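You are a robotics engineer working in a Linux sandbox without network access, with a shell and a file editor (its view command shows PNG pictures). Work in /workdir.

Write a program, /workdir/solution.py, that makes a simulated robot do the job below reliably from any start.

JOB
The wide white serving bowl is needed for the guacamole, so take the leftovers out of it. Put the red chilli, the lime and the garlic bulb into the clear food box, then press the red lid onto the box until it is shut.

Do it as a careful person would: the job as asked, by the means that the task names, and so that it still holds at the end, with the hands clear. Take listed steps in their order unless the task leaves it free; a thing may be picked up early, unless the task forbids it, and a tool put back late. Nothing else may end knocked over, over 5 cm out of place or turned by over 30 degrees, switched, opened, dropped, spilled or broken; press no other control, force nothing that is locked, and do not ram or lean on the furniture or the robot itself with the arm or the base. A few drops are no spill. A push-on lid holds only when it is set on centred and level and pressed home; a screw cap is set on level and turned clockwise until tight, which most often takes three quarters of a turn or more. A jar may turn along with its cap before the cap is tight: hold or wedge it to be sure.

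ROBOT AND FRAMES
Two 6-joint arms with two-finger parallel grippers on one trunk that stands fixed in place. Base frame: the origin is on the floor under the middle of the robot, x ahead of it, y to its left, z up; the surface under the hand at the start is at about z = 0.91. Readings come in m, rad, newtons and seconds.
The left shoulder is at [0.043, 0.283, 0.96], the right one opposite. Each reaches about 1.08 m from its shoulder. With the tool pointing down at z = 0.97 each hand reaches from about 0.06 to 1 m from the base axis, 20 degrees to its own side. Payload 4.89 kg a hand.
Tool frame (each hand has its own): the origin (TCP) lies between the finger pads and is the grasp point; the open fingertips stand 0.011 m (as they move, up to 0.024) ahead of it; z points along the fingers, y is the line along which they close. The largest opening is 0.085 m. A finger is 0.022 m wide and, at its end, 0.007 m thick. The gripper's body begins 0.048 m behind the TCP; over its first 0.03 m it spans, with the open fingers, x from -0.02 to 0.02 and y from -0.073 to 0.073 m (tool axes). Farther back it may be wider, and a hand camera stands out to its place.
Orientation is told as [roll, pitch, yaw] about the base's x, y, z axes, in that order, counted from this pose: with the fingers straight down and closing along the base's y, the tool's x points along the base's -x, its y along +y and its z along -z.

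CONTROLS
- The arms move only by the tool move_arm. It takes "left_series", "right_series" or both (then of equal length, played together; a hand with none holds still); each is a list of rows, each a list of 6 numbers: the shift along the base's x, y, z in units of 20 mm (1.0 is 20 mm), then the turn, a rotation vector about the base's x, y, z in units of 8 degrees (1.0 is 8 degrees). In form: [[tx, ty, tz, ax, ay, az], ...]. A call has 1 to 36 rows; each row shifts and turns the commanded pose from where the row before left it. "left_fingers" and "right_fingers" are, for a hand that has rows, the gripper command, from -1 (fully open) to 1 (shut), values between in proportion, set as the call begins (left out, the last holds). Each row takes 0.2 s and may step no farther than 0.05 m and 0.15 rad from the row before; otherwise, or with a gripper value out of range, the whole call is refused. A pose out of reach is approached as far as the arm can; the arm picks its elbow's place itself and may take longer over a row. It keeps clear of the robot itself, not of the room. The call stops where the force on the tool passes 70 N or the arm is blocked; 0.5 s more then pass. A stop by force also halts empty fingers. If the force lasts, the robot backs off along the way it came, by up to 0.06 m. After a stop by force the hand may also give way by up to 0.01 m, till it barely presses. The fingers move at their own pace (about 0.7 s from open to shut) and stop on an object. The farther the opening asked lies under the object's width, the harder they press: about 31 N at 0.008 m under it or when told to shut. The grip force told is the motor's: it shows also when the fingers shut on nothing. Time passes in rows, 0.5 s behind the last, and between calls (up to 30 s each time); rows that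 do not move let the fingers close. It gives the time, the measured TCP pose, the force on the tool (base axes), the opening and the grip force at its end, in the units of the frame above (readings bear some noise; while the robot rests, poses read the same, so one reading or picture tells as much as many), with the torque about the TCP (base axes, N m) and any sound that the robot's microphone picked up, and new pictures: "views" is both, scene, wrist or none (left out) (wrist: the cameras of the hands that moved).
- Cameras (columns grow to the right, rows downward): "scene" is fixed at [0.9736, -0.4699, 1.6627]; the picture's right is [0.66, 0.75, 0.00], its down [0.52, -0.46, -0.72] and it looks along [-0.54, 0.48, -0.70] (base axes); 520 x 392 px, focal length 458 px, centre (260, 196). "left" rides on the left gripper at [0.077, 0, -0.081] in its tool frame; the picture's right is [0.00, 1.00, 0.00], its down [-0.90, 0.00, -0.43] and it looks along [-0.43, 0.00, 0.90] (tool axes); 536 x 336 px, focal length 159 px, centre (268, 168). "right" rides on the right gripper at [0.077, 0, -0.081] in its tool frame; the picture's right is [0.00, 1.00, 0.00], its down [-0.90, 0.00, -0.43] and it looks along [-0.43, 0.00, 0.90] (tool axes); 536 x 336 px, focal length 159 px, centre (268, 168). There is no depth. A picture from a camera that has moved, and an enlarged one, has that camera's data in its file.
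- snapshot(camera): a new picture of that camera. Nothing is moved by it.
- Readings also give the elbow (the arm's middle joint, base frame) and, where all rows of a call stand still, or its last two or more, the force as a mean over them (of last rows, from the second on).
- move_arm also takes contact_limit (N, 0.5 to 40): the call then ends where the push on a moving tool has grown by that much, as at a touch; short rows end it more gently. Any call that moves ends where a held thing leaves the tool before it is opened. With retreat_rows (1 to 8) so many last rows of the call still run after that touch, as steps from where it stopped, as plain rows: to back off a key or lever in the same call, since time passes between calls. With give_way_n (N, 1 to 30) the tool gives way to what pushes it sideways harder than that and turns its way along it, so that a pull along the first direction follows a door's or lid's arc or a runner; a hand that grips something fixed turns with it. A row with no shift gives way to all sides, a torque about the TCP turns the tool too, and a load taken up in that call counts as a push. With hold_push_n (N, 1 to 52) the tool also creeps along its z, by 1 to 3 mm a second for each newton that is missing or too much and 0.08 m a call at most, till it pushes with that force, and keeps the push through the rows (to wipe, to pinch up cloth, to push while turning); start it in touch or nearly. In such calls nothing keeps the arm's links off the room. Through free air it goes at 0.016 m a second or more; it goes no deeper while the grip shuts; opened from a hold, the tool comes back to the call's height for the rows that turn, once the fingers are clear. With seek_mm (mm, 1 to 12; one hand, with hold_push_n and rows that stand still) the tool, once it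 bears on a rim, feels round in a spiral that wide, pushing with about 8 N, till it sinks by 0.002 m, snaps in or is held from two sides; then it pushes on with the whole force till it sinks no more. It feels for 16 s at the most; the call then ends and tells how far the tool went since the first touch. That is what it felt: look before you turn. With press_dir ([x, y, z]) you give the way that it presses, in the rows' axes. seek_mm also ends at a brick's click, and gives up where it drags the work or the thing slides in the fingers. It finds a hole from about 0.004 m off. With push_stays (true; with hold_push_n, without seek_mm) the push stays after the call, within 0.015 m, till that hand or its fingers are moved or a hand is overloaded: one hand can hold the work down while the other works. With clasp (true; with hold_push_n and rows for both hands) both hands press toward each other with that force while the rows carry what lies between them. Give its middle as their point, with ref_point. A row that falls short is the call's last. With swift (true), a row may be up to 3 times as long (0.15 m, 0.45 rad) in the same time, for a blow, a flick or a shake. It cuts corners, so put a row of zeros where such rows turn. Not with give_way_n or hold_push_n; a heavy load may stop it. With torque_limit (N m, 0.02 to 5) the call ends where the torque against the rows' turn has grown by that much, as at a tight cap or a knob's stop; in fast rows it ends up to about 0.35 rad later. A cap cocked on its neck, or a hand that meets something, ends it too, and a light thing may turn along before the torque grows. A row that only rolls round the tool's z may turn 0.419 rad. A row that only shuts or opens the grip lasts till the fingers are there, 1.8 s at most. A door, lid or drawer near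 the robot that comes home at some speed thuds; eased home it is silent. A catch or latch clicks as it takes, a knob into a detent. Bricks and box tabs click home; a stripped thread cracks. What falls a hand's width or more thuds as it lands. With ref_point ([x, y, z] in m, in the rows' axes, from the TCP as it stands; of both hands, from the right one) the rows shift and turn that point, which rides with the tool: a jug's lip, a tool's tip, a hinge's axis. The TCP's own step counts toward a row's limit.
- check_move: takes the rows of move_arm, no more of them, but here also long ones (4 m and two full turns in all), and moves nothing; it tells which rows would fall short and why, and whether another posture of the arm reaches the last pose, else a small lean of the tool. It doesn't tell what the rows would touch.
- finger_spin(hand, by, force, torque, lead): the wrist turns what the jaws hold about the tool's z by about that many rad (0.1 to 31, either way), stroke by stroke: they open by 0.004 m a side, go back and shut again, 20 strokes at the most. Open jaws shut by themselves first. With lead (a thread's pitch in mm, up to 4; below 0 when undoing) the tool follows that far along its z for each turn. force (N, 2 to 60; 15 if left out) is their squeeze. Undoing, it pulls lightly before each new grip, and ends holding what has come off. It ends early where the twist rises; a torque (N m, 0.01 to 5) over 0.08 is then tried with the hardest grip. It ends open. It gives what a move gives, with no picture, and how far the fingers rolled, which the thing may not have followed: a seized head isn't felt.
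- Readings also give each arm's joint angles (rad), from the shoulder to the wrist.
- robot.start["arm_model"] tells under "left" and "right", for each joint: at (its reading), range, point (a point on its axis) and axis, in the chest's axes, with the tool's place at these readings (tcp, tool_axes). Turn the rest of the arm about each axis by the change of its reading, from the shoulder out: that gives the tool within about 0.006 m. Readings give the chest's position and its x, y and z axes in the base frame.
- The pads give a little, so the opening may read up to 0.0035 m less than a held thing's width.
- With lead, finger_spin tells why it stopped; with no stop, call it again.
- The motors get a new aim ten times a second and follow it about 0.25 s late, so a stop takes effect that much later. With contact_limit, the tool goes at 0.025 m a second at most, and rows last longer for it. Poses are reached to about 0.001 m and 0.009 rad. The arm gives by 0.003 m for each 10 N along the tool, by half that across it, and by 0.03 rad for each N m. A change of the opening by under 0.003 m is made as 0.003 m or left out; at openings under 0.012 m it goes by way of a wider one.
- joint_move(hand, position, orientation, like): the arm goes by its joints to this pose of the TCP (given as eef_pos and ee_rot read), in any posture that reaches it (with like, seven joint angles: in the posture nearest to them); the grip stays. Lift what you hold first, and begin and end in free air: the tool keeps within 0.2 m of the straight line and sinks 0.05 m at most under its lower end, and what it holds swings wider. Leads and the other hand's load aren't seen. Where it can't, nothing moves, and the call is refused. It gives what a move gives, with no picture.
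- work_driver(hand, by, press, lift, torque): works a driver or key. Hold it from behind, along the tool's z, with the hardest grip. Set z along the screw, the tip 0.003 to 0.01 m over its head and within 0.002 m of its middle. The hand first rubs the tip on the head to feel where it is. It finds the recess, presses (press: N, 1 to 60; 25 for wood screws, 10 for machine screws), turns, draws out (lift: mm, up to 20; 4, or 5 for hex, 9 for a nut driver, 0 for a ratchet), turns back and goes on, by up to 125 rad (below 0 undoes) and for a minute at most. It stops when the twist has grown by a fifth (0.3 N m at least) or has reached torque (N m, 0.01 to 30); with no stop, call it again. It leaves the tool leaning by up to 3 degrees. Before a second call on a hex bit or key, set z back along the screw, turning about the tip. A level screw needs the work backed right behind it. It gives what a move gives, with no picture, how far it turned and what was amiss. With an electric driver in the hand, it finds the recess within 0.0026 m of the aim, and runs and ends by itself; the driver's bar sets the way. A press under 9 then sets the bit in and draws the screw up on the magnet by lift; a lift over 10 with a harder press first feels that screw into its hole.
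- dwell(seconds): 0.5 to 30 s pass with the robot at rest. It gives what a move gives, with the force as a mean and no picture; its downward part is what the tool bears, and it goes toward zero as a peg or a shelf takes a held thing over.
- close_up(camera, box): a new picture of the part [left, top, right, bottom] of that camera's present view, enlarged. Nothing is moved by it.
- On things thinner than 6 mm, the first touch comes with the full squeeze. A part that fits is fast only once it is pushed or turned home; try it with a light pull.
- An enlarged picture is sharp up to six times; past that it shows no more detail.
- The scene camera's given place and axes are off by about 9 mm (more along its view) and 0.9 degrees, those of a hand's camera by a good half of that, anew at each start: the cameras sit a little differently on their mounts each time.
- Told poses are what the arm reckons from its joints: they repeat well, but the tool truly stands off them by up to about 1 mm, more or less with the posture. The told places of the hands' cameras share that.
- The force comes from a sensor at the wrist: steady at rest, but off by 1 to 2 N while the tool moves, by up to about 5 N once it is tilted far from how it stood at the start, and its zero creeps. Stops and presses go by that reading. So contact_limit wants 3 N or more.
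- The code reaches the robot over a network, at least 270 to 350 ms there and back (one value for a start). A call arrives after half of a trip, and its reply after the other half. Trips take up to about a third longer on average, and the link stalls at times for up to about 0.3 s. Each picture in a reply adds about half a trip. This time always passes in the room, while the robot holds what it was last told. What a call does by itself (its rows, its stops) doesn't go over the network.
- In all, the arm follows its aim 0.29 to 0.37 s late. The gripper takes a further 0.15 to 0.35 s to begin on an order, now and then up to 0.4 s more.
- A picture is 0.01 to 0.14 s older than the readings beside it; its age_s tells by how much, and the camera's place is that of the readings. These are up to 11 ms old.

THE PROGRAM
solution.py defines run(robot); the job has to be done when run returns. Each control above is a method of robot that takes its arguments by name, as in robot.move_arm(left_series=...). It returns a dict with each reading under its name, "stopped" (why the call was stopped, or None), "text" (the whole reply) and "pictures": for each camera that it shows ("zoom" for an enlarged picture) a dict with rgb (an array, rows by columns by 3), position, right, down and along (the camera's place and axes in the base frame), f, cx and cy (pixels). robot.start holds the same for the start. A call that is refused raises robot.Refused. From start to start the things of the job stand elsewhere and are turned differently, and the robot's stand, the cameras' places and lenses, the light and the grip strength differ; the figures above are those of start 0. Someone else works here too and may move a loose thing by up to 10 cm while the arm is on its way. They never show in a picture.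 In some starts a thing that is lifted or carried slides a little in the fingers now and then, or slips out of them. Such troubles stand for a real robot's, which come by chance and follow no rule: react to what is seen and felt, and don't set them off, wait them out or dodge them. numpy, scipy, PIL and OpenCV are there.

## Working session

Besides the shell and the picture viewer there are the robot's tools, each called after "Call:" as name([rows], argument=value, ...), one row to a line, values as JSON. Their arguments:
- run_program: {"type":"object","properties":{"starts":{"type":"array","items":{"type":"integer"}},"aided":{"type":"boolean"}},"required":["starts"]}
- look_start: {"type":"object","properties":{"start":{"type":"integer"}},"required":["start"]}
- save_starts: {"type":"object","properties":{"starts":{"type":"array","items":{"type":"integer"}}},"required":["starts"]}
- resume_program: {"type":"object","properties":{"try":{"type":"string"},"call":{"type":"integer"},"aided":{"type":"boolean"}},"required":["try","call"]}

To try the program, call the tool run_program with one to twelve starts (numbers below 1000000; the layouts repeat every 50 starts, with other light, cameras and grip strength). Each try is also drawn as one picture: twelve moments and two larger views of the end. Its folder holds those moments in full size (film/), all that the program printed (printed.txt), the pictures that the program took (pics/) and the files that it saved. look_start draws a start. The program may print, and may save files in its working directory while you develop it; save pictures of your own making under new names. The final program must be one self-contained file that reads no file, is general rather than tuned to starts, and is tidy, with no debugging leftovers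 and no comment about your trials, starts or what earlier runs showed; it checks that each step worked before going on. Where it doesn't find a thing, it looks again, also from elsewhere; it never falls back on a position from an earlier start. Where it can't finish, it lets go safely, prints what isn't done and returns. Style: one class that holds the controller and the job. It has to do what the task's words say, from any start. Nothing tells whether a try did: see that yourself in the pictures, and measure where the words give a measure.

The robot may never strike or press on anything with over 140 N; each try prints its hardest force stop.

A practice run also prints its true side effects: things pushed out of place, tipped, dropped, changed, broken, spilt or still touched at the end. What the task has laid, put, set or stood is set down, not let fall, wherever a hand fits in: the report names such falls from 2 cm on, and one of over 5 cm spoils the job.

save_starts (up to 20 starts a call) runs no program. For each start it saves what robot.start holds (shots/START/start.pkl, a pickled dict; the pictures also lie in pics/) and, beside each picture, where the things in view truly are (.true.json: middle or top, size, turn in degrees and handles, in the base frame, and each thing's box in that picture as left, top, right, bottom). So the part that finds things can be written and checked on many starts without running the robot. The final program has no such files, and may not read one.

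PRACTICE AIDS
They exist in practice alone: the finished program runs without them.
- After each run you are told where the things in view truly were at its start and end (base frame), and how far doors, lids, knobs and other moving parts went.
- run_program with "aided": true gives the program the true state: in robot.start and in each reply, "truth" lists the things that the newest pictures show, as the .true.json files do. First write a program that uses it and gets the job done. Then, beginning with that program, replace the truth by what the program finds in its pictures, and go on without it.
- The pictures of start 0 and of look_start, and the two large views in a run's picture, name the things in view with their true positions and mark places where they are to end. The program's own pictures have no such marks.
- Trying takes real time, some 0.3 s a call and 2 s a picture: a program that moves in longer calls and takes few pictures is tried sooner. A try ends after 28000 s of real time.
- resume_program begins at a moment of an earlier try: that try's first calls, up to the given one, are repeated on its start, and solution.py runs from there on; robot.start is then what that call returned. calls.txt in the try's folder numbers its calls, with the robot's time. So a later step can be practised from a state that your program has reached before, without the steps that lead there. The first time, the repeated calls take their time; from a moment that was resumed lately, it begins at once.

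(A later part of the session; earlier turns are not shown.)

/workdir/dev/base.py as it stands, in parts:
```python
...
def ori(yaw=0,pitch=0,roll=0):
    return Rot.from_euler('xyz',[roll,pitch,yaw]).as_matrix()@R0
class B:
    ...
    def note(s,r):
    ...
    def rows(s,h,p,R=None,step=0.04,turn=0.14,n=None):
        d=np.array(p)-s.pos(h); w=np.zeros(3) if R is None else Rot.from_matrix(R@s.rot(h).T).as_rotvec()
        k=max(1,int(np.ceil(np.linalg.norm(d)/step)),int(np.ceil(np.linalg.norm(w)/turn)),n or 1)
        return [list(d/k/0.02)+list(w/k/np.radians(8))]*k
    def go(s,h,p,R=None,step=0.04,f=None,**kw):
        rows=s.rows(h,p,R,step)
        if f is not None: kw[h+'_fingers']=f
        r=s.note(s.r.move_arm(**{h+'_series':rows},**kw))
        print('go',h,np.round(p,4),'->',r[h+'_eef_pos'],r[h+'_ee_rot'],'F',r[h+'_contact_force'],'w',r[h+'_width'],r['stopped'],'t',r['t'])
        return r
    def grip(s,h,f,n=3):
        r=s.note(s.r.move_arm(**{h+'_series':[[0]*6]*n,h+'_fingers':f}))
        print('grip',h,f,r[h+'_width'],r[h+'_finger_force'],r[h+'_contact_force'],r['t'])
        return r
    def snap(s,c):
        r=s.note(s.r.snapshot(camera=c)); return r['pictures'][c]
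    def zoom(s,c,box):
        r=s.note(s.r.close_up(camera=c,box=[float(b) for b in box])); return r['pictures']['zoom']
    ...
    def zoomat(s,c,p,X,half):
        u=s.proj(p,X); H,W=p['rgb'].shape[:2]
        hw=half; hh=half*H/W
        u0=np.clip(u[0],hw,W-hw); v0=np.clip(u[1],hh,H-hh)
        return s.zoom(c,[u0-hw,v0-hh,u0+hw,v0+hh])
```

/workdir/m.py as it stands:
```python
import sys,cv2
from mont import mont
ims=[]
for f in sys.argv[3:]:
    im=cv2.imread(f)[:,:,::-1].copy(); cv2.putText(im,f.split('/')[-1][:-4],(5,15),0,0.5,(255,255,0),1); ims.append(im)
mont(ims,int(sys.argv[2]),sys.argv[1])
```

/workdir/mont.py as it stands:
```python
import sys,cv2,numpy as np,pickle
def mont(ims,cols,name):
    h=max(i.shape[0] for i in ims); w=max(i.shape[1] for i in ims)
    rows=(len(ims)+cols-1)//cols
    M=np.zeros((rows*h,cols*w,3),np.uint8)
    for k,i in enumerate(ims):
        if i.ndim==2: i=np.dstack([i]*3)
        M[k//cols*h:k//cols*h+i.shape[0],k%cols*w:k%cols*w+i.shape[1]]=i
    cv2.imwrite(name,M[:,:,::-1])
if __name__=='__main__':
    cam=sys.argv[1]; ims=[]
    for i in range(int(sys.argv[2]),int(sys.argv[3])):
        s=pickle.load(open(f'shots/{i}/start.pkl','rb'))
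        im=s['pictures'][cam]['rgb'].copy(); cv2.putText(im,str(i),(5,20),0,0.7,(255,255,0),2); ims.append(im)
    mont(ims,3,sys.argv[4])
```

View /workdir/v/a.png

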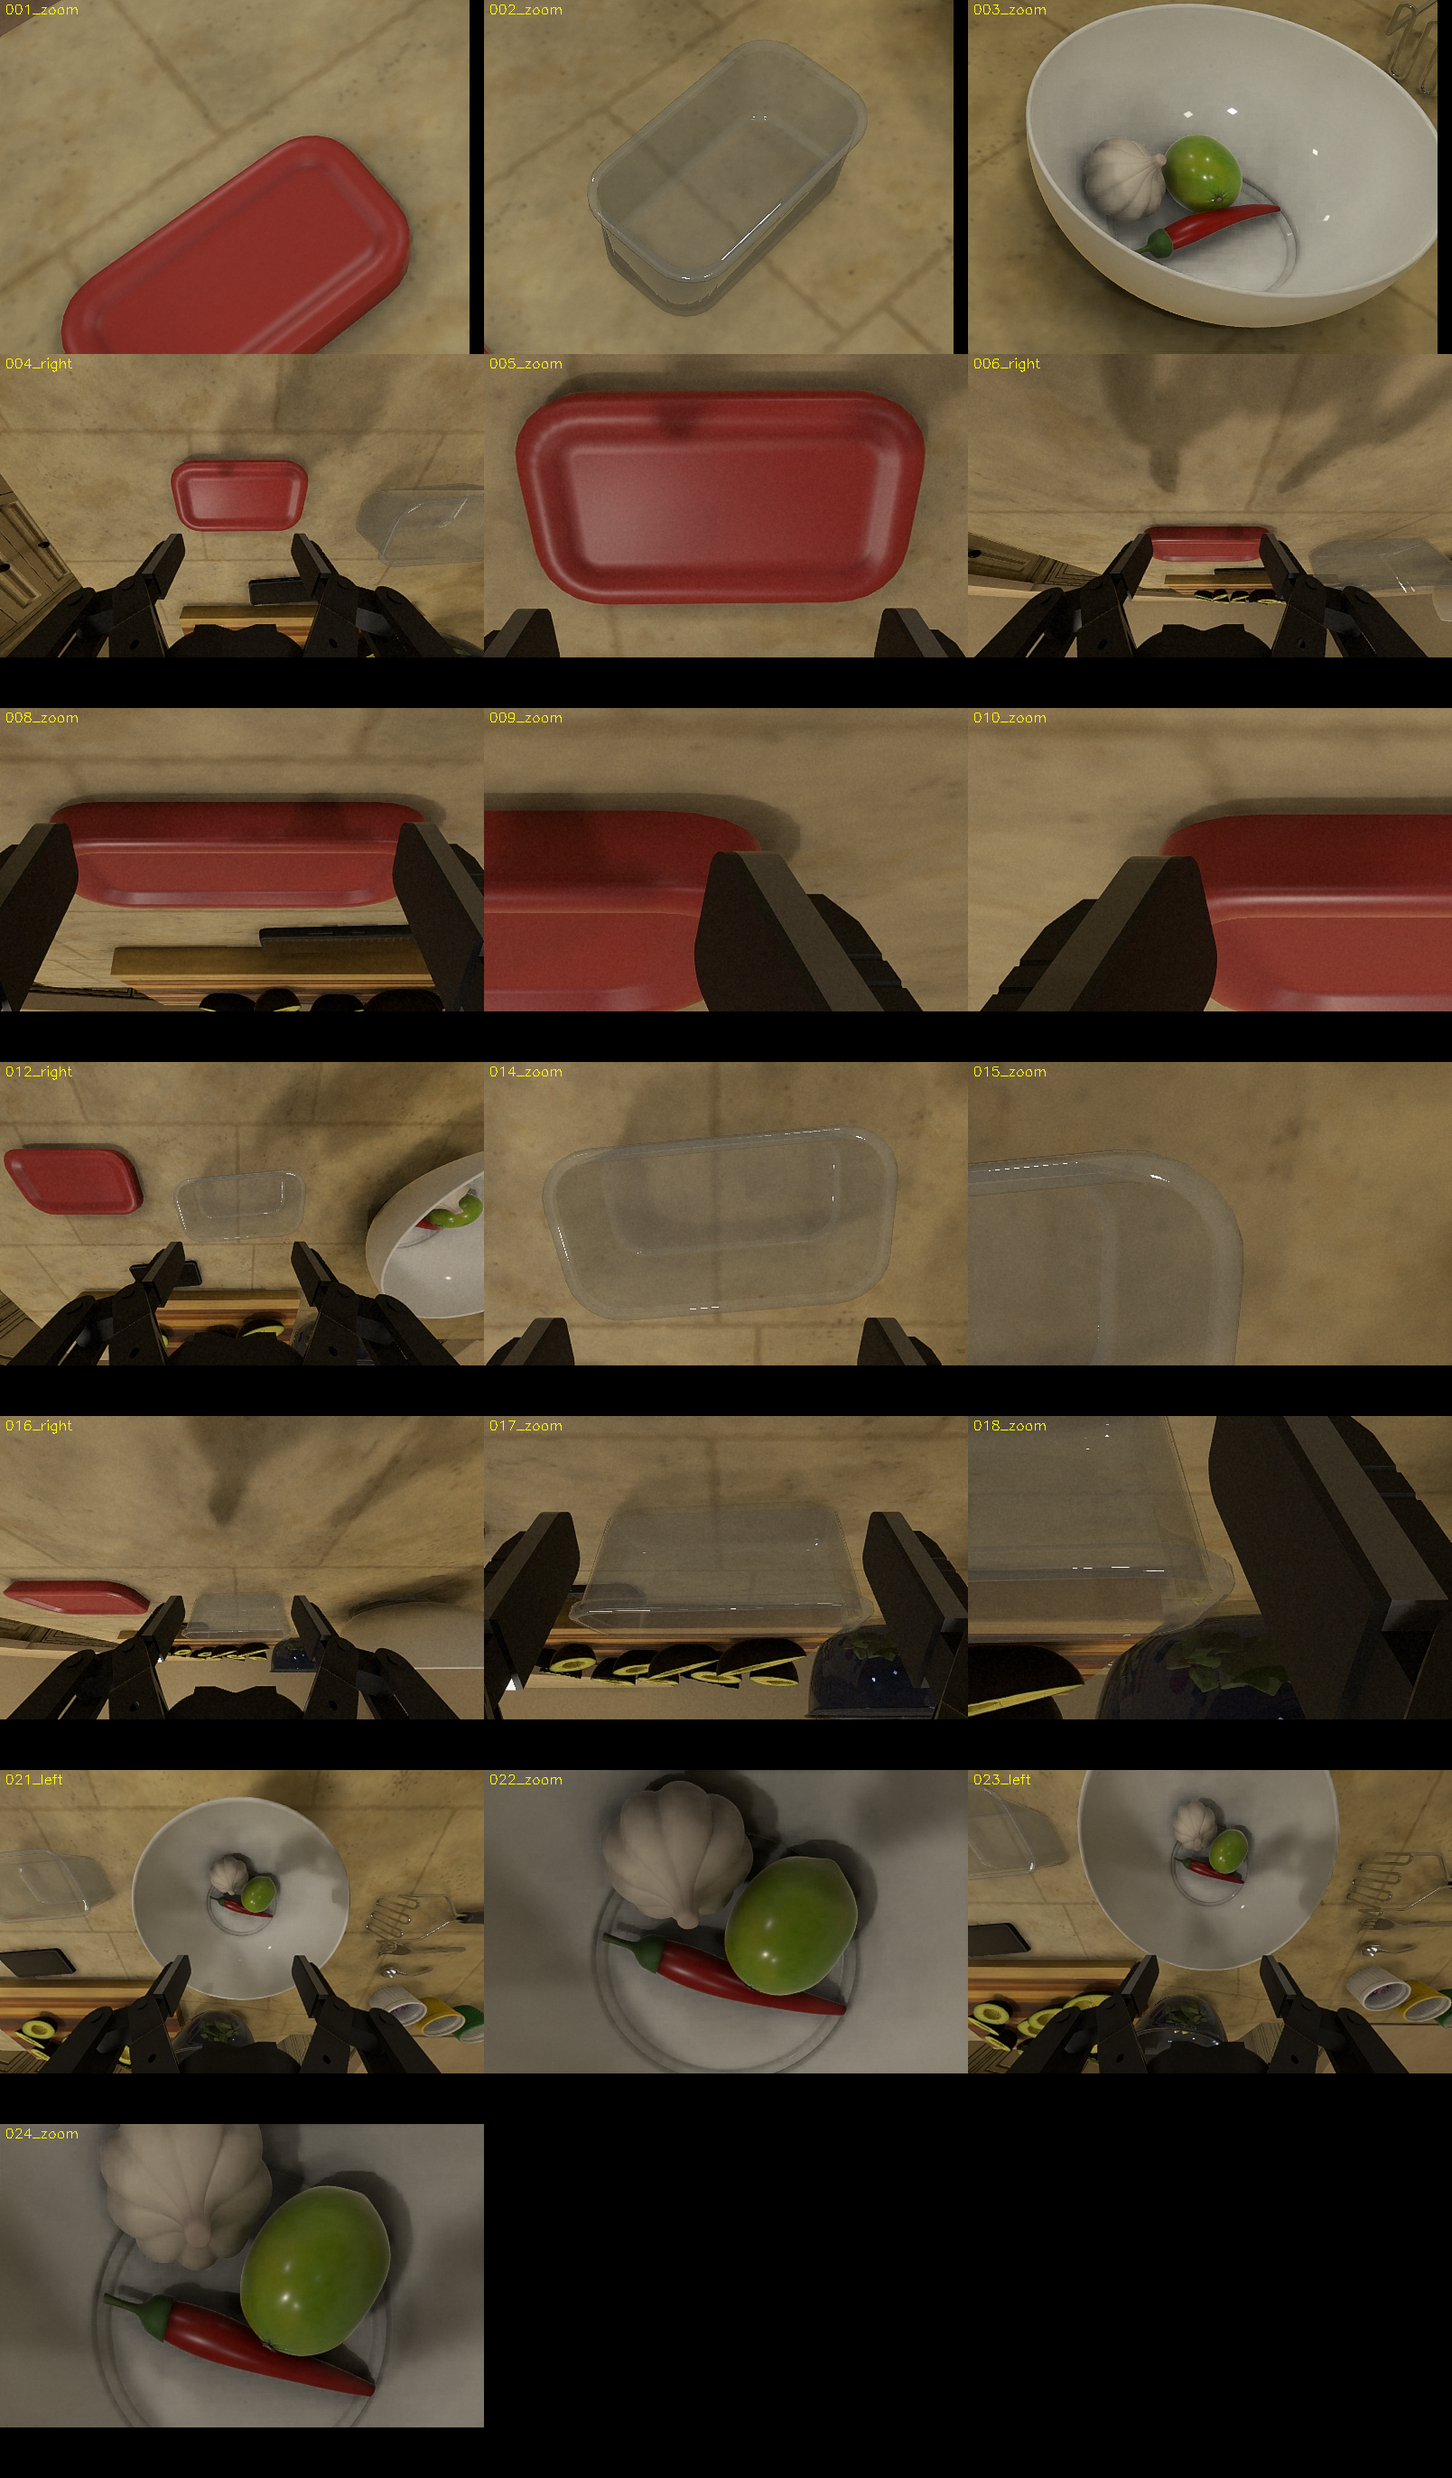

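```bash
cd /workdir; cat dev/base.py > solution.py; cat >> solution.py <<'E'
def probe(b,h,xy,z0,z1,R):
    b.go(h,[xy[0],xy[1],z0],R)
    n=int(np.ceil((z0-z1)/0.0015))
    r=b.note(b.r.move_arm(**{h+'_series':[[0,0,-0.0015/0.02,0,0,0]]*min(n,36)},contact_limit=3))
    print('   PROBE',np.round(xy,4),r[h+'_eef_pos'],r[h+'_contact_force'],r[h+'_wrist_torque'],r['stopped'])
    b.go(h,[xy[0],xy[1],z0],R)
def run(robot):
    b=B(robot)
    lid=np.array(b.truth['lid']['centre']); box=np.array(b.truth['food box']['centre']); bowl=np.array(b.truth['serving bowl']['centre'])
    R=ori(yaw=np.pi/2)
    b.go('right',lid+[0,0,0.10],R,f=1)
    probe(b,'right',lid[:2]+[-0.09,0],0.945,0.92,R)
    for dx in [0,-0.02,-0.024,-0.028,-0.032,-0.036,-0.042]:
        probe(b,'right',lid[:2]+[dx,0],0.958,0.93,R)
    b.go('right',lid+[0,0,0.14],R)
    R=ori(yaw=np.radians(5))
    b.go('right',box+[0,0,0.12],R)
    probe(b,'right',box[:2],0.955,0.93,R)
    b.go('right',box+[0,0,0.12],R)
    b.go('right',lid+[0,0,0.14],ori(yaw=np.pi/2))
    # fingertip reach against opening
    for f in [0.6,0.2,-0.2,-0.6,-1]:
        b.go('right',lid+[-0.13,0,0.05],ori(),f=f); b.grip('right',f)
        probe(b,'right',lid[:2]+[-0.13,0],0.942,0.91,ori())
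E
```

```text
(no output)
```

Call:
run_program(starts=[0], aided=true)

```text
start 0: the program ran to its end; ended at 101 s after 57 calls; force stops 0; side effects: none; picture: runs/005_start0/film.png
truly, at the start (base frame, m): chilli middle [0.694, 0.204, 0.928], turned -108.0 degrees; food box middle [0.652, -0.096, 0.94], turned 95.0 degrees; lime middle [0.665, 0.227, 0.941], turned -34.0 degrees; garlic bulb middle [0.645, 0.183, 0.948], turned -41.0 degrees; lid middle [0.63, -0.341, 0.918], turned -90.0 degrees; serving bowl middle [0.69, 0.2, 0.96], turned -90.0 degrees; black phone middle [0.828, -0.254, 0.914], turned -85.0 degrees
truly, at the end (base frame, m): chilli middle [0.694, 0.204, 0.928], turned -108.0 degrees; food box middle [0.623, -0.057, 0.94], turned 99.0 degrees; lime middle [0.665, 0.227, 0.941], turned -34.0 degrees; garlic bulb middle [0.645, 0.183, 0.948], turned -41.0 degrees; lid middle [0.64, -0.342, 0.918], turned -90.0 degrees; serving bowl middle [0.69, 0.2, 0.96], turned -90.0 degrees; black phone middle [0.828, -0.254, 0.914], turned -85.0 degrees

go right [ 0.5   -0.341  0.942] -> [0.4997, -0.3412, 0.9417] [0.0, 0.004, -0.007] F [0.1, 0.1, 0.1] w 0.034 None t 70.3
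   PROBE [ 0.5   -0.341] [0.4998, -0.3411, 0.9337] [-1.1, 0.1, 0.5] [0.0, -0.11, 0.01] stopped in row 8 (right hand): the force on the tool changed by as much as was asked; the commanded pose now lies on the row's line, as far along as the tool got
go right [ 0.5   -0.341  0.942] -> [0.4997, -0.341, 0.9419] [-0.007, -0.005, 0.002] F [-0.1, -0.2, -0.2] w 0.034 None t 73.8
go right [ 0.5   -0.341  0.968] -> [0.5, -0.3413, 0.9682] [0.005, -0.004, 0.002] F [-0.3, 0.1, -0.2] w 0.0508 None t 75.6
grip right -0.2 0.0508 0.2 [-0.2, 0.0, -0.5] 77.2
go right [ 0.5   -0.341  0.942] -> [0.5001, -0.3413, 0.9422] [0.0, 0.002, 0.002] F [-0.7, 0.1, -0.2] w 0.0508 None t 78.3
   PROBE [ 0.5   -0.341] [0.4997, -0.3404, 0.9312] [-0.8, 0.0, 0.9] [0.03, -0.12, 0.01] stopped in row 10 (right hand): the force on the tool changed by as much as was asked; the commanded pose now lies on the row's line, as far along as the tool got
go right [ 0.5   -0.341  0.942] -> [0.5005, -0.3412, 0.9422] [0.0, 0.002, 0.002] F [0.4, 0.6, -0.5] w 0.0508 None t 82.3
go right [ 0.5   -0.341  0.968] -> [0.5004, -0.3411, 0.9679] [0.0, 0.002, -0.007] F [-0.5, 0.0, -0.2] w 0.068 None t 84.2
grip right -0.6 0.068 0.0 [-0.2, -0.1, -0.4] 85.7
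go right [ 0.5   -0.341  0.942] -> [0.4996, -0.3405, 0.9422] [0.0, 0.002, 0.002] F [0.1, 0.0, 0.6] w 0.068 None t 86.9
   PROBE [ 0.5   -0.341] [0.4997, -0.3408, 0.9276] [0.2, 0.0, 0.5] [0.0, 0.01, 0.0] stopped in row 12 (right hand): the force on the tool changed by as much as was asked; the commanded pose now lies on the row's line, as far along as the tool got
go right [ 0.5   -0.341  0.942] -> [0.5003, -0.3416, 0.9417] [-0.002, -0.002, 0.002] F [-0.3, 0.1, 0.0] w 0.068 None t 91.3
go right [ 0.5   -0.341  0.968] -> [0.4993, -0.3407, 0.9683] [-0.002, -0.002, 0.002] F [-0.8, 0.4, -0.6] w 0.0848 None t 93.2
grip right -1 0.0848 0.1 [-0.5, 0.1, -0.3] 94.8
go right [ 0.5   -0.341  0.942] -> [0.5003, -0.3411, 0.942] [0.005, 0.005, -0.007] F [-0.4, -0.3, 0.2] w 0.0848 None t 96.0
   PROBE [ 0.5   -0.341] [0.5004, -0.3413, 0.9219] [-0.1, 0.2, 0.7] [-0.01, -0.03, 0.02] stopped in row 16 (right hand): the force on the tool changed by as much as was asked; the commanded pose now lies on the row's line, as far along as the tool got
go right [ 0.5   -0.341  0.942] -> [0.4996, -0.3405, 0.9422] [-0.002, -0.002, 0.002] F [-0.2, 0.0, -0.3] w 0.0848 None t 101.1
```

```bash
cd /workdir; grep PROBE runs/005_start0/printed.txt | cut -c1-130; grep -B2 -A2 "PROBE \[ 0.652" runs/005_start0/printed.txt | cut -c1-150
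```

```text
   PROBE [ 0.54  -0.341] [0.5401, -0.3409, 0.9346] [-0.6, -0.2, 0.7] [0.03, -0.1, 0.02] stopped in row 9 (right hand): the force o
   PROBE [ 0.63  -0.341] [0.6303, -0.3414, 0.9478] [-0.2, -0.1, 0.8] [-0.01, -0.06, 0.01] stopped in row 9 (right hand): the force
   PROBE [ 0.61  -0.341] [0.6097, -0.341, 0.9475] [-0.3, 0.3, 0.9] [-0.05, -0.05, 0.01] stopped in row 9 (right hand): the force o
   PROBE [ 0.606 -0.341] [0.6064, -0.3409, 0.9513] [-0.5, 0.3, 1.6] [-0.04, -0.05, 0.01] stopped in row 7 (right hand): the force 
   PROBE [ 0.602 -0.341] [0.6018, -0.3409, 0.9513] [-0.2, 0.6, 0.7] [-0.09, -0.02, 0.02] stopped in row 7 (right hand): the force 
   PROBE [ 0.598 -0.341] [0.5987, -0.3406, 0.9516] [-0.3, -0.1, 1.0] [0.01, -0.01, 0.01] stopped in row 7 (right hand): the force 
   PROBE [ 0.594 -0.341] [0.5941, -0.3408, 0.9515] [-0.2, -0.1, 1.1] [0.03, 0.03, 0.0] stopped in row 7 (right hand): the force on
   PROBE [ 0.588 -0.341] [0.5879, -0.3405, 0.9515] [-0.6, 0.3, 0.6] [-0.03, -0.05, 0.01] stopped in row 7 (right hand): the force 
   PROBE [ 0.652 -0.096] [0.652, -0.0963, 0.9542] [-0.1, 0.2, 0.3] [-0.02, -0.01, 0.0] stopped in row 4 (right hand): the force on
   PROBE [ 0.5   -0.341] [0.4997, -0.3413, 0.9349] [-0.6, 0.5, 1.2] [-0.06, -0.05, 0.01] stopped in row 7 (right hand): the force 
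   PROBE [ 0.5   -0.341] [0.4998, -0.3411, 0.9337] [-1.1, 0.1, 0.5] [0.0, -0.11, 0.01] stopped in row 8 (right hand): the force on
   PROBE [ 0.5   -0.341] [0.4997, -0.3404, 0.9312] [-0.8, 0.0, 0.9] [0.03, -0.12, 0.01] stopped in row 10 (right hand): the force 
   PROBE [ 0.5   -0.341] [0.4997, -0.3408, 0.9276] [0.2, 0.0, 0.5] [0.0, 0.01, 0.0] stopped in row 12 (right hand): the force on t
   PROBE [ 0.5   -0.341] [0.5004, -0.3413, 0.9219] [-0.1, 0.2, 0.7] [-0.01, -0.03, 0.02] stopped in row 16 (right hand): the force
go right [ 0.652 -0.096  1.06 ] -> [0.6519, -0.0956, 1.0592] [0.0, 0.002, 0.084] F [-0.3, -0.3, 0.0] w 0.0 None t 47.1
go right [ 0.652 -0.096  0.955] -> [0.6518, -0.0963, 0.9553] [0.002, 0.001, 0.086] F [-1.2, 0.8, 1.0] w 0.0 None t 48.6
   PROBE [ 0.652 -0.096] [0.652, -0.0963, 0.9542] [-0.1, 0.2, 0.3] [-0.02, -0.01, 0.0] stopped in row 4 (right hand): the force on the tool changed by
go right [ 0.652 -0.096  0.955] -> [0.6521, -0.0965, 0.9555] [0.002, 0.001, 0.086] F [-0.2, 0.4, 0.0] w 0.0 None t 51.5
go right [ 0.652 -0.096  1.06 ] -> [0.6516, -0.0954, 1.0596] [-0.004, -0.005, 0.085] F [-1.0, 0.2, -0.1] w 0.0 None t 53.0
```

View /workdir/runs/005_start0/film.png

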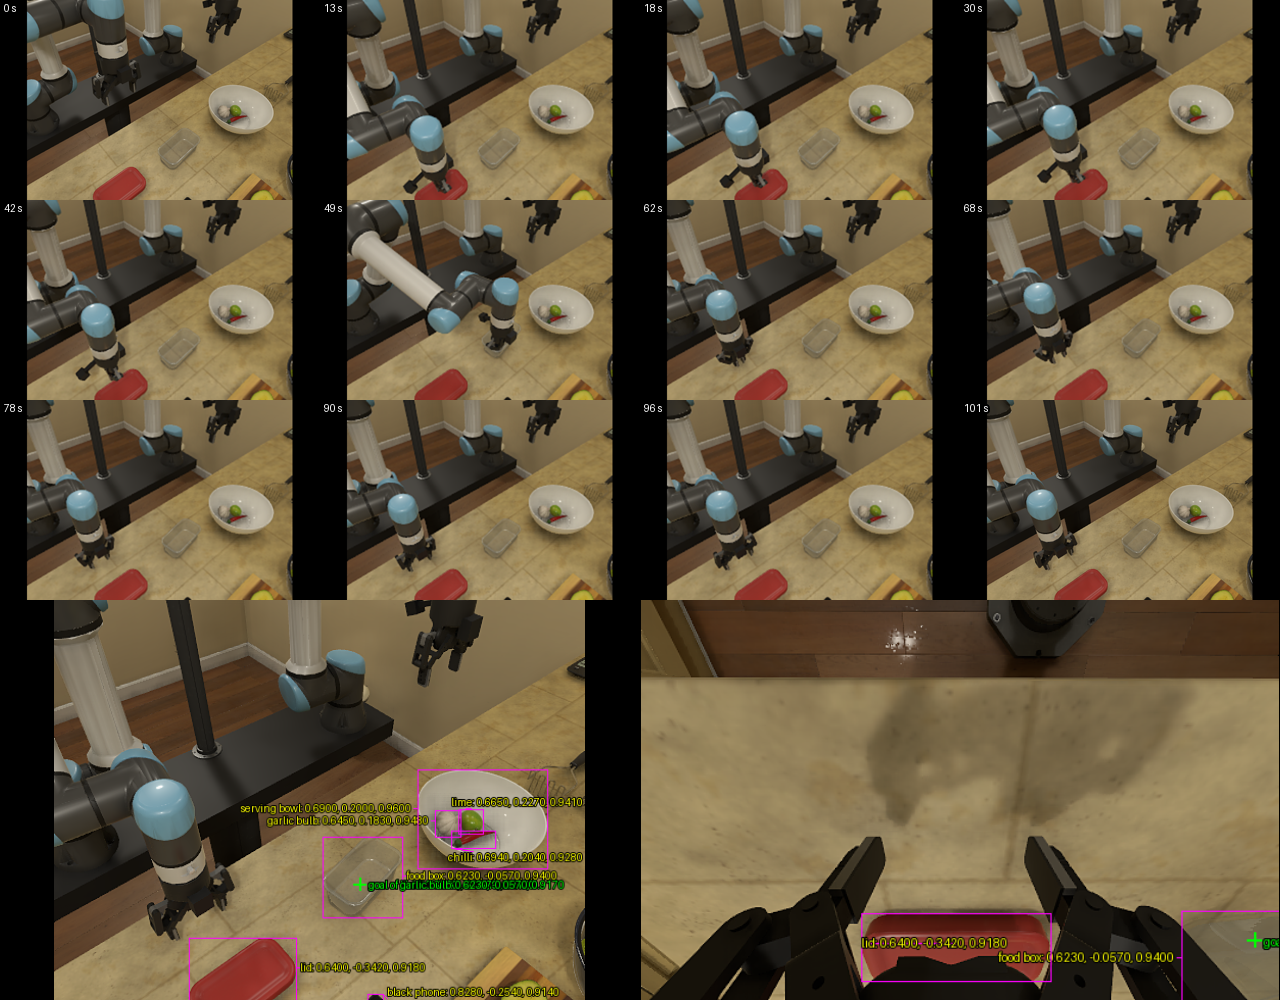

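```bash
cd /workdir; cat >> dev/base.py <<'E'
    def tr(s,name,cam='scene'):
        s.snap(cam); t=s.truth[name]; print('   TRUE',name,t['centre'],t['yaw'],t['tilt'],t['foot_top_z']); return np.array(t['centre']),np.radians(t['yaw'])
    def down(s,h,dist,lim=3,step=0.0015,**kw):
        n=int(np.ceil(dist/step))
        r=s.note(s.r.move_arm(**{h+'_series':[[0,0,-dist/n/0.02,0,0,0]]*min(n,36)},contact_limit=lim,**kw))
        print('   DOWN',r[h+'_eef_pos'],r[h+'_contact_force'],r[h+'_wrist_torque'],str(r['stopped'])[:70],[l for l in r['text'].split('\n') if 'sound' in l or 'hear' in l])
        return r
def fw(w): return 1-2*w/0.085
E
cat dev/base.py > solution.py; cat >> solution.py <<'E'
def run(robot):
    b=B(robot)
    lid=np.array(b.truth['lid']['centre']); box=np.array(b.truth['food box']['centre'])
    b.go('right',box+[0,0,0.12],ori())
    b.go('right',box+[0,0,0.09],ori())
    box,by=b.tr('food box','right')
    b.go('right',lid+[0,0,0.14],ori())
    lid,ly=b.tr('lid','right')
    R=ori(yaw=np.pi/2)
    g=lid+[-0.044,0,0]
    b.go('right',[g[0],g[1],0.98],R,f=fw(0.024))
    b.go('right',[g[0],g[1],0.956],R,views='wrist')
    r=b.down('right',0.012)
    b.grip('right',1,4)
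    r=b.go('right',[g[0],g[1],0.97],R,step=0.005,views='wrist')
    b.tr('lid','right')
    b.zoom('right',[168,120,368,245])
    r=b.go('right',[g[0],g[1],1.04],R,step=0.02,views='both')
    b.tr('lid','right')
    box,by=b.tr('food box','scene')
    R=ori(yaw=by)
    off=Rot.from_euler('z',by-np.pi/2).as_matrix()@np.array([-0.044,0,0])
    g=box+off
    b.go('left',[box[0]+0.0,box[1]+0.2,1.1],ori(yaw=-np.pi/2))
    r=b.go('right',[g[0],g[1],1.04],R,step=0.02,views='both')
    b.tr('lid','right'); box,by=b.tr('food box','scene')
    r=b.go('right',[g[0],g[1],1.018],R,step=0.01,views='both')
    b.tr('lid','right')
    r=b.down('right',0.025,views='both'); print(r['text'])
    b.tr('lid','right'); b.tr('food box','scene')
    b.grip('right',fw(0.024),3)
    b.go('right',[g[0],g[1],1.03],R,step=0.02,views='both')
    b.tr('lid','right'); b.tr('food box','scene')
    b.go('right',[box[0],box[1],1.02],R,f=1)
    for lim in (3,10,20,30,40):
        r=b.down('right',0.03,lim=lim); print(r['text'] if lim==20 else '')
        b.tr('lid','right')
    b.go('right',[box[0],box[1],1.1],R)
    b.tr('lid','right'); b.tr('food box','scene')
    p=b.snap('scene'); b.zoomat('scene',p,box,45)
E
```

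```text
(no output)
```

Call:
run_program(starts=[0], aided=true)

```text
start 0: the program ran to its end; ended at 65 s after 44 calls; force stops 0; side effects: none; picture: runs/006_start0/film.png
truly, at the start (base frame, m): chilli middle [0.694, 0.204, 0.928], turned -108.0 degrees; food box middle [0.652, -0.096, 0.94], turned 95.0 degrees; lime middle [0.665, 0.227, 0.941], turned -34.0 degrees; garlic bulb middle [0.645, 0.183, 0.948], turned -41.0 degrees; lid middle [0.63, -0.341, 0.918], turned -90.0 degrees; serving bowl middle [0.69, 0.2, 0.96], turned -90.0 degrees; black phone middle [0.828, -0.254, 0.914], turned -85.0 degrees
truly, at the end (base frame, m): chilli middle [0.694, 0.204, 0.928], turned -108.0 degrees; food box middle [0.653, -0.096, 0.94], turned 95.0 degrees; lime middle [0.665, 0.227, 0.941], turned -34.0 degrees; garlic bulb middle [0.645, 0.183, 0.948], turned -41.0 degrees; lid middle [0.653, -0.096, 0.969], turned -84.0 degrees; serving bowl middle [0.69, 0.2, 0.96], turned -90.0 degrees; black phone middle [0.828, -0.254, 0.914], turned -85.0 degrees; scored avocado cube middle [0.942, -0.059, 0.953], turned 103.0 degrees; scored avocado cube middle [0.947, -0.08, 0.956], turned 103.0 degrees; scored avocado cube middle [0.944, -0.036, 0.951], turned 103.0 degrees; scored avocado cube middle [0.961, -0.098, 0.96], turned 103.0 degrees; scored avocado cube middle [0.955, -0.011, 0.95], turned 103.0 degrees; scored avocado cube middle [0.965, -0.056, 0.95], turned 103.0 degrees; big avocado half middle [0.964, -0.053, 0.955], turned 103.0 degrees; scored avocado cube middle [0.97, -0.079, 0.952], turned 103.0 degrees; scored avocado cube middle [0.975, -0.03, 0.95], turned 103.0 degrees
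, 1.66] F [-0.1, 0.0, 0.0] w 0.0239 None t 40.4
   TRUE lid [0.651, -0.096, 0.974] -85.0 4 [0.959, 0.989]
   TRUE food box [0.652, -0.096, 0.94] 95.0 0 [0.91, 0.971]
go right [ 0.652 -0.096  1.02 ] -> [0.6528, -0.096, 1.0201] [0.005, 0.003, 1.66] F [0.0, -0.2, 0.0] w 0.0 None t 43.0
   DOWN [0.6526, -0.0959, 1.0038] [-0.3, 0.1, 1.0] [-0.01, -0.04, 0.01] stopped in row 14 (right hand): the force on the tool changed by as mu []

   TRUE lid [0.651, -0.096, 0.974] -85.0 4 [0.959, 0.989]
   DOWN [0.6526, -0.0959, 1.0036] [0.0, 0.5, 1.8] [-0.03, -0.03, 0.01] stopped in row 6 (right hand): the force on the tool changed by as muc []

   TRUE lid [0.652, -0.096, 0.974] -85.0 4 [0.959, 0.989]
   DOWN [0.6528, -0.0958, 1.0035] [-0.6, -0.3, 3.6] [0.02, -0.06, 0.01] stopped in row 9 (right hand): the force on the tool changed by as muc []
t: 52.1
left_eef_pos: [0.6514, 0.1047, 1.1]
left_ee_rot: [0.002, 0.0, -1.569]
left_contact_force: [-0.3, 0.7, -0.1]
left_wrist_torque: [-0.11, -0.03, 0.01]
left_width: 0.0851
left_finger_force: 0.1
left_joint angles: [0.288, 0.398, 0.0, 1.197, 1.597, 1.571, -1.281]
left_elbow: [0.2159, 0.366, 1.352]
right_eef_pos: [0.6528, -0.0958, 1.0035]
right_ee_rot: [0.002, 0.001, 1.66]
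right_contact_force: [-0.6, -0.3, 3.6]
right_wrist_torque: [0.02, -0.06, 0.01]
right_width: 0.0
right_finger_force: 21.4
right_joint angles: [0.302, 0.447, 0.0, 1.375, 1.819, 1.573, -1.358]
right_elbow: [0.2329, -0.3589, 1.343]
right joints allow a turn about the tool's z of: [4.363, -1.571]
chest position: [-0.0001, 0.0, 0.9601]
chest axes: [[1.0, 0.0, 0.0001], [0.0, 1.0, 0.0], [-0.0001, 0.0, 1.0]]
stopped in row 9 (right hand): the force on the tool changed by as much as was asked; the commanded pose now lies on the row's line, as far along as the tool got
   TRUE lid [0.652, -0.096, 0.974] -85.0 4 [0.959, 0.989]
   DOWN [0.653, -0.0954, 0.9988] [-0.5, -0.4, 2.9] [0.01, -0.01, -0.01] stopped in row 15 (right hand): the force on the tool changed by as mu ['heard: snap']

   TRUE lid [0.653, -0.096, 0.969] -84.0 0 [0.961, 0.978]
   DOWN [0.6533, -0.0955, 0.9988] [-1.0, -0.4, 2.5] [-0.01, -0.03, 0.0] stopped in row 16 (right hand): the force on the tool changed by as mu []

   TRUE lid [0.653, -0.096, 0.969] -84.0 0 [0.961, 0.978]
go right [ 0.652 -0.096  1.1  ] -> [0.6513, -0.0965, 1.0981] [0.002, 0.005, 1.658] F [-0.6, 0.8, 0.0] w 0.0 None t 63.0
   TRUE lid [0.653, -0.096, 0.969] -84.0 0 [0.961, 0.978]
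   TRUE food box [0.653, -0.096, 0.94] 95.0 0 [0.91, 0.971]
```

```bash
cd /workdir; grep -E "^(go|grip|   )" runs/006_start0/printed.txt | cut -c1-170 | head -40; ls runs/006_start0/pics/*.png | xargs -n1 basename | tr '\n' ' '
```

```text
go right [ 0.652 -0.096  1.06 ] -> [0.652, -0.0955, 1.0603] [-0.002, -0.002, -0.004] F [-0.5, 0.0, 0.5] w 0.0851 None t 2.4
go right [ 0.652 -0.096  1.03 ] -> [0.6518, -0.0967, 1.0301] [0.005, 0.005, 0.005] F [0.3, 0.1, 0.3] w 0.0851 None t 3.5
   TRUE food box [0.652, -0.096, 0.94] 95.0 0 [0.91, 0.971]
go right [ 0.63  -0.341  1.058] -> [0.6303, -0.3411, 1.0573] [-0.002, 0.0, -0.004] F [-0.3, 0.3, 0.1] w 0.0851 None t 6.4
   TRUE lid [0.63, -0.341, 0.918] -90.0 0 [0.91, 0.927]
go right [ 0.586 -0.341  0.98 ] -> [0.5859, -0.3403, 0.9807] [0.0, -0.001, 1.574] F [-0.3, -0.1, 0.1] w 0.0245 None t 10.2
go right [ 0.586 -0.341  0.956] -> [0.5857, -0.3412, 0.9567] [0.0, -0.002, 1.572] F [-0.4, 0.3, -0.2] w 0.0245 None t 11.4
   DOWN [0.5859, -0.3416, 0.9476] [-0.1, 0.5, 0.9] [-0.07, -0.02, 0.01] stopped in row 8 (right hand): the force on the tool changed by as muc []
grip right 1 0.0121 31.3 [-0.3, -0.2, 0.7] 16.3
go right [ 0.586 -0.341  0.97 ] -> [0.5864, -0.341, 0.9695] [0.0, -0.002, 1.572] F [-0.3, 0.6, 0.0] w 0.0121 None t 18.3
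   TRUE lid [0.629, -0.341, 0.94] -90.0 0 [0.931, 0.948]
go right [ 0.586 -0.341  1.04 ] -> [0.5859, -0.3409, 1.0399] [0.0, -0.002, 1.572] F [-0.3, -0.2, -0.6] w 0.0121 None t 21.1
   TRUE lid [0.629, -0.341, 1.01] -90.0 0 [1.002, 1.019]
   TRUE food box [0.652, -0.096, 0.94] 95.0 0 [0.91, 0.971]
go left [0.652 0.104 1.1  ] -> [0.6514, 0.1045, 1.0999] [0.002, -0.002, -1.571] F [0.3, 0.3, 0.2] w 0.0851 None t 25.8
go right [ 0.6082 -0.0998  1.04  ] -> [0.6077, -0.0988, 1.0402] [-0.003, 0.003, 1.651] F [-0.2, -0.2, -0.3] w 0.0121 None t 29.4
   TRUE lid [0.65, -0.096, 1.011] -86.0 0 [1.001, 1.02]
   TRUE food box [0.652, -0.096, 0.94] 95.0 0 [0.91, 0.971]
go right [ 0.6082 -0.0998  1.018 ] -> [0.6081, -0.0999, 1.017] [-0.004, 0.003, 1.66] F [-0.6, -0.1, -0.1] w 0.0121 None t 32.3
   TRUE lid [0.651, -0.096, 0.988] -85.0 0 [0.979, 0.997]
   DOWN [0.608, -0.0999, 1.0084] [-0.1, 0.0, -0.2] [0.0, -0.01, -0.01] stopped in row 10 (right hand): the force on the tool changed by as mu []
   TRUE lid [0.651, -0.096, 0.979] -85.0 1 [0.97, 0.989]
   TRUE food box [0.652, -0.096, 0.94] 95.0 0 [0.91, 0.971]
grip right 0.43529411764705883 0.0239 0.1 [-0.3, 0.0, 0.3] 39.0
go right [ 0.6082 -0.0998  1.03  ] -> [0.6081, -0.1003, 1.0298] [-0.004, -0.004, 1.66] F [-0.1, 0.0, 0.0] w 0.0239 None t 40.4
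   TRUE lid [0.651, -0.096, 0.974] -85.0 4 [0.959, 0.989]
   TRUE food box [0.652, -0.096, 0.94] 95.0 0 [0.91, 0.971]
go right [ 0.652 -0.096  1.02 ] -> [0.6528, -0.096, 1.0201] [0.005, 0.003, 1.66] F [0.0, -0.2, 0.0] w 0.0 None t 43.0
   DOWN [0.6526, -0.0959, 1.0038] [-0.3, 0.1, 1.0] [-0.01, -0.04, 0.01] stopped in row 14 (right hand): the force on the tool changed by as mu []
   TRUE lid [0.651, -0.096, 0.974] -85.0 4 [0.959, 0.989]
   DOWN [0.6526, -0.0959, 1.0036] [0.0, 0.5, 1.8] [-0.03, -0.03, 0.01] stopped in row 6 (right hand): the force on the tool changed by as muc []
   TRUE lid [0.652, -0.096, 0.974] -85.0 4 [0.959, 0.989]
   DOWN [0.6528, -0.0958, 1.0035] [-0.6, -0.3, 3.6] [0.02, -0.06, 0.01] stopped in row 9 (right hand): the force on the tool changed by as muc []
   TRUE lid [0.652, -0.096, 0.974] -85.0 4 [0.959, 0.989]
   DOWN [0.653, -0.0954, 0.9988] [-0.5, -0.4, 2.9] [0.01, -0.01, -0.01] stopped in row 15 (right hand): the force on the tool changed by as mu ['heard: snap']
   TRUE lid [0.653, -0.096, 0.969] -84.0 0 [0.961, 0.978]
   DOWN [0.6533, -0.0955, 0.9988] [-1.0, -0.4, 2.5] [-0.01, -0.03, 0.0] stopped in row 16 (right hand): the force on the tool changed by as mu []
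   TRUE lid [0.653, -0.096, 0.969] -84.0 0 [0.961, 0.978]
go right [ 0.652 -0.096  1.1  ] -> [0.6513, -0.0965, 1.0981] [0.002, 0.005, 1.658] F [-0.6, 0.8, 0.0] w 0.0 None t 63.0
   TRUE lid [0.653, -0.096, 0.969] -84.0 0 [0.961, 0.978]
000_left.png 000_right.png 000_scene.png 003_right.png 006_right.png 008_right.png 012_right.png 014_right.png 015_zoom.png 016_right.png 016_scene.png 017_right.png 018_scene.png 020_right.png 020_scene.png 021_right.png 022_scene.png 023_right.png 023_scene.png 024_right.png 025_right.png 025_scene.png 026_right.png 027_scene.png 029_right.png 029_scene.png 030_right.png 031_scene.png 035_right.png 037_right.png 040_right.png 042_right.png 045_right.png 047_right.png 048_scene.png 049_scene.png 050_zoom.png 
```

```bash
cd /workdir; P=runs/006_start0/pics; python3 m.py v/a.png 3 $P/{008_right,012_right,015_zoom,020_right,020_scene,023_right,025_right,029_right,050_zoom}.png
```

```text
(no output)
```

View /workdir/v/a.png

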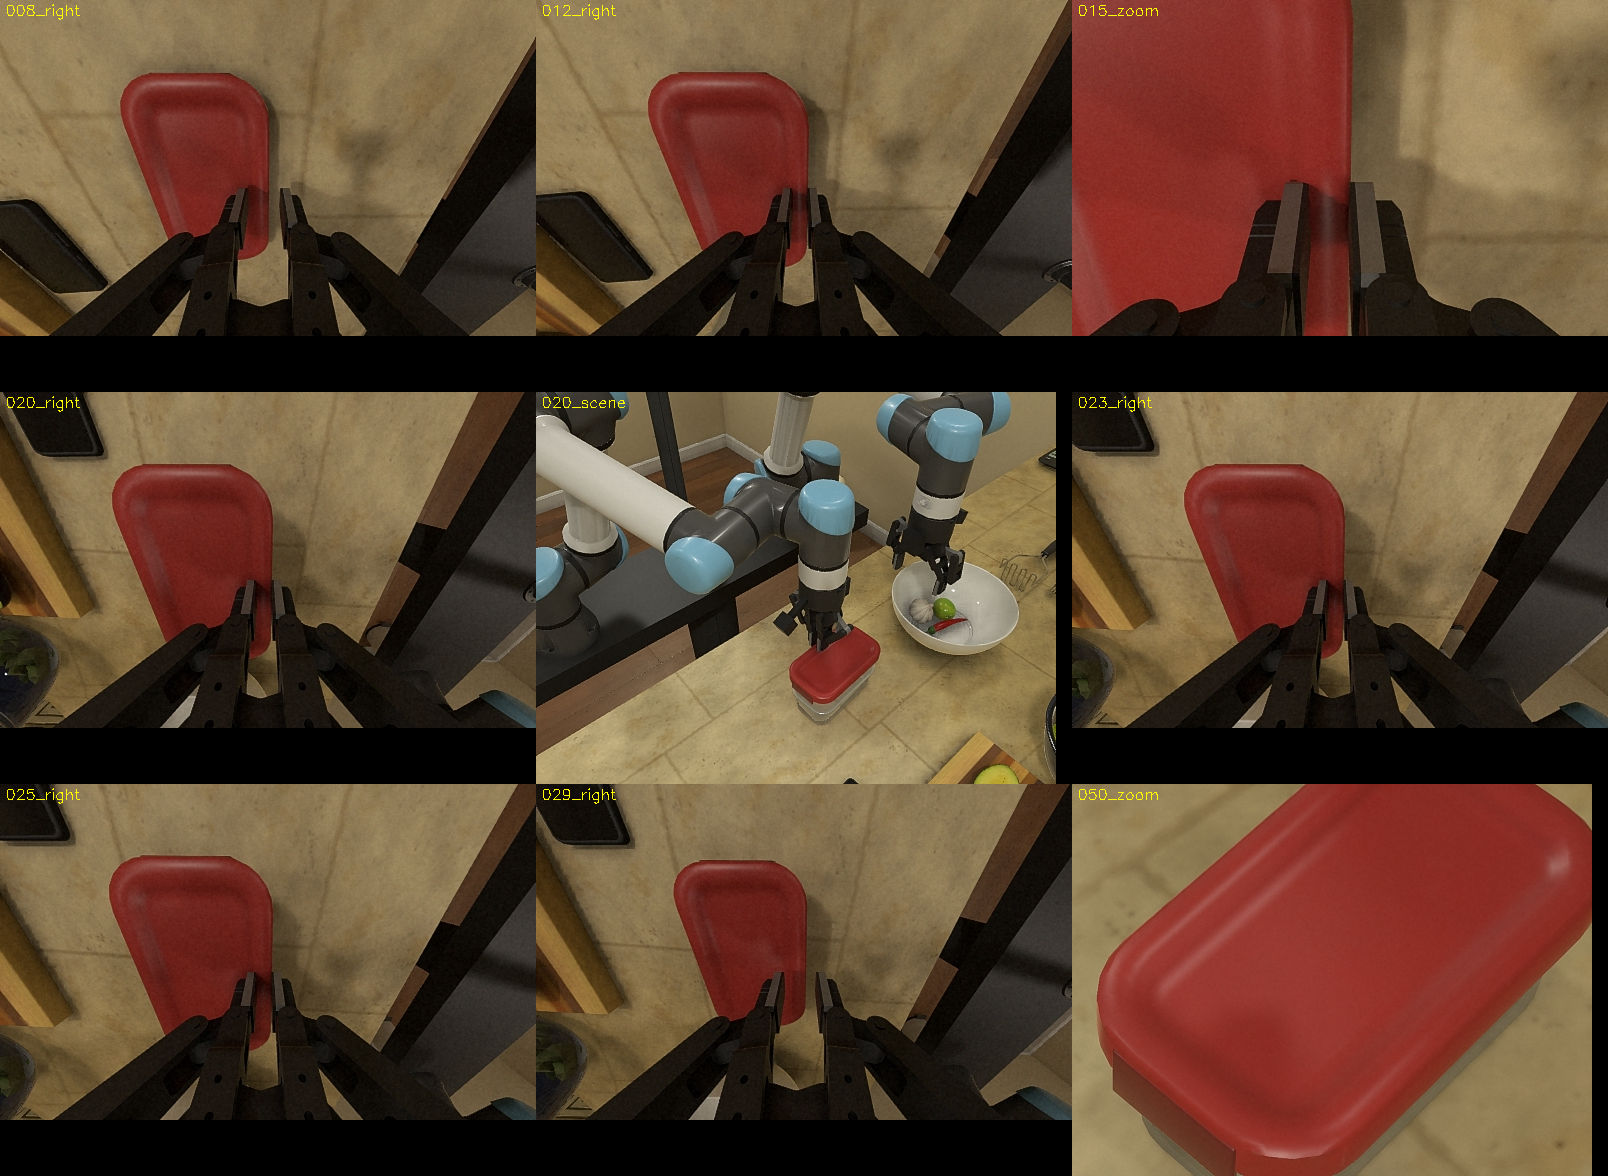

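```bash
cd /workdir; cat >> dev/base.py <<'E'
def both(b,pl,Rl,pr,Rr,**kw):
    n=max(len(b.rows('left',pl,Rl,0.045)),len(b.rows('right',pr,Rr,0.045)))
    r=b.note(b.r.move_arm(left_series=b.rows('left',pl,Rl,1,1,n),right_series=b.rows('right',pr,Rr,1,1,n),**kw))
    print('both',r['left_eef_pos'],r['left_ee_rot'],r['right_eef_pos'],r['right_ee_rot'],r['stopped'],r['t'])
    return r
def camover(c,z,yaw,pitch=0):
    R=ori(yaw=yaw,pitch=pitch); p=np.array([c[0],c[1],z])-R@np.array([0.077,0,-0.081]); return p,R
E
cat dev/base.py > solution.py; cat >> solution.py <<'E'
def run(robot):
    b=B(robot); D={}
    def keep(k,p): D[k]=dict(p,truth=dict(b.truth),state={a:v for a,v in b.last.items() if a not in('pictures','truth')})
    for c,p in robot.start['pictures'].items(): keep('start_'+c,p)
    for k,(x,y,z,yaw) in enumerate([(0.56,0.24,1.17,-1.4),(0.52,0.20,1.10,0),(0.56,0.24,1.12,1.4)]):
        both(b,[x,y,z],ori(yaw=yaw),[x,-y,z],ori(yaw=-yaw))
        keep(f'cal{k}_left',b.snap('left')); keep(f'cal{k}_right',b.snap('right'))
    box=np.array(b.truth['food box']['centre']); lid=np.array(b.truth['lid']['centre'])
    bowl=np.array(b.truth['chilli']['centre'])+[-0.004,-0.004,0]
    p,R=camover(bowl+[-0.03,0,0],1.16,0)
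    pr,Rr=camover(lid+[0,-0.0,0],1.13,0)
    pr[1]=min(pr[1],p[1]-0.35)
    both(b,p,R,pr,Rr)
    q=b.snap('left'); keep('bowl0',q); keep('bowl0z',b.zoomat('left',q,bowl+[-0.02,0,0],85))
    q=b.snap('right'); keep('lid0',q); keep('lid0z',b.zoomat('right',q,lid,100))
    p,R=camover(bowl+[-0.02,0.07,0],1.15,-1.0)
    b.go('left',p,R); q=b.snap('left'); keep('bowl1',q); keep('bowl1z',b.zoomat('left',q,bowl+[-0.02,0,0],85))
    q=b.snap('scene'); keep('scene1',q); keep('scene1z',b.zoomat('scene',q,box,70))
    b.go('left',[0.5,0.42,1.2],ori())
    box=np.array(b.truth['food box']['centre']); by=np.radians(b.truth['food box']['yaw'])
    yaw=(by-np.pi/2+np.pi/2-0.5)%np.pi-np.pi/2+0.5
    p,R=camover(box,1.15,yaw)
    b.go('right',p,R); q=b.snap('right'); keep('box0',q); keep('box0z',b.zoomat('right',q,box+[0,0,0.03],105))
    yaw=(by+np.pi/2-0.5)%np.pi-np.pi/2+0.5
    p,R=camover(box,1.12,yaw)
    b.go('right',p,R); q=b.snap('right'); keep('box1',q); keep('box1z',b.zoomat('right',q,box+[0,0,0.03],170))
    pickle.dump(D,open('data.pkl','wb'))
E
```

```text
(no output)
```

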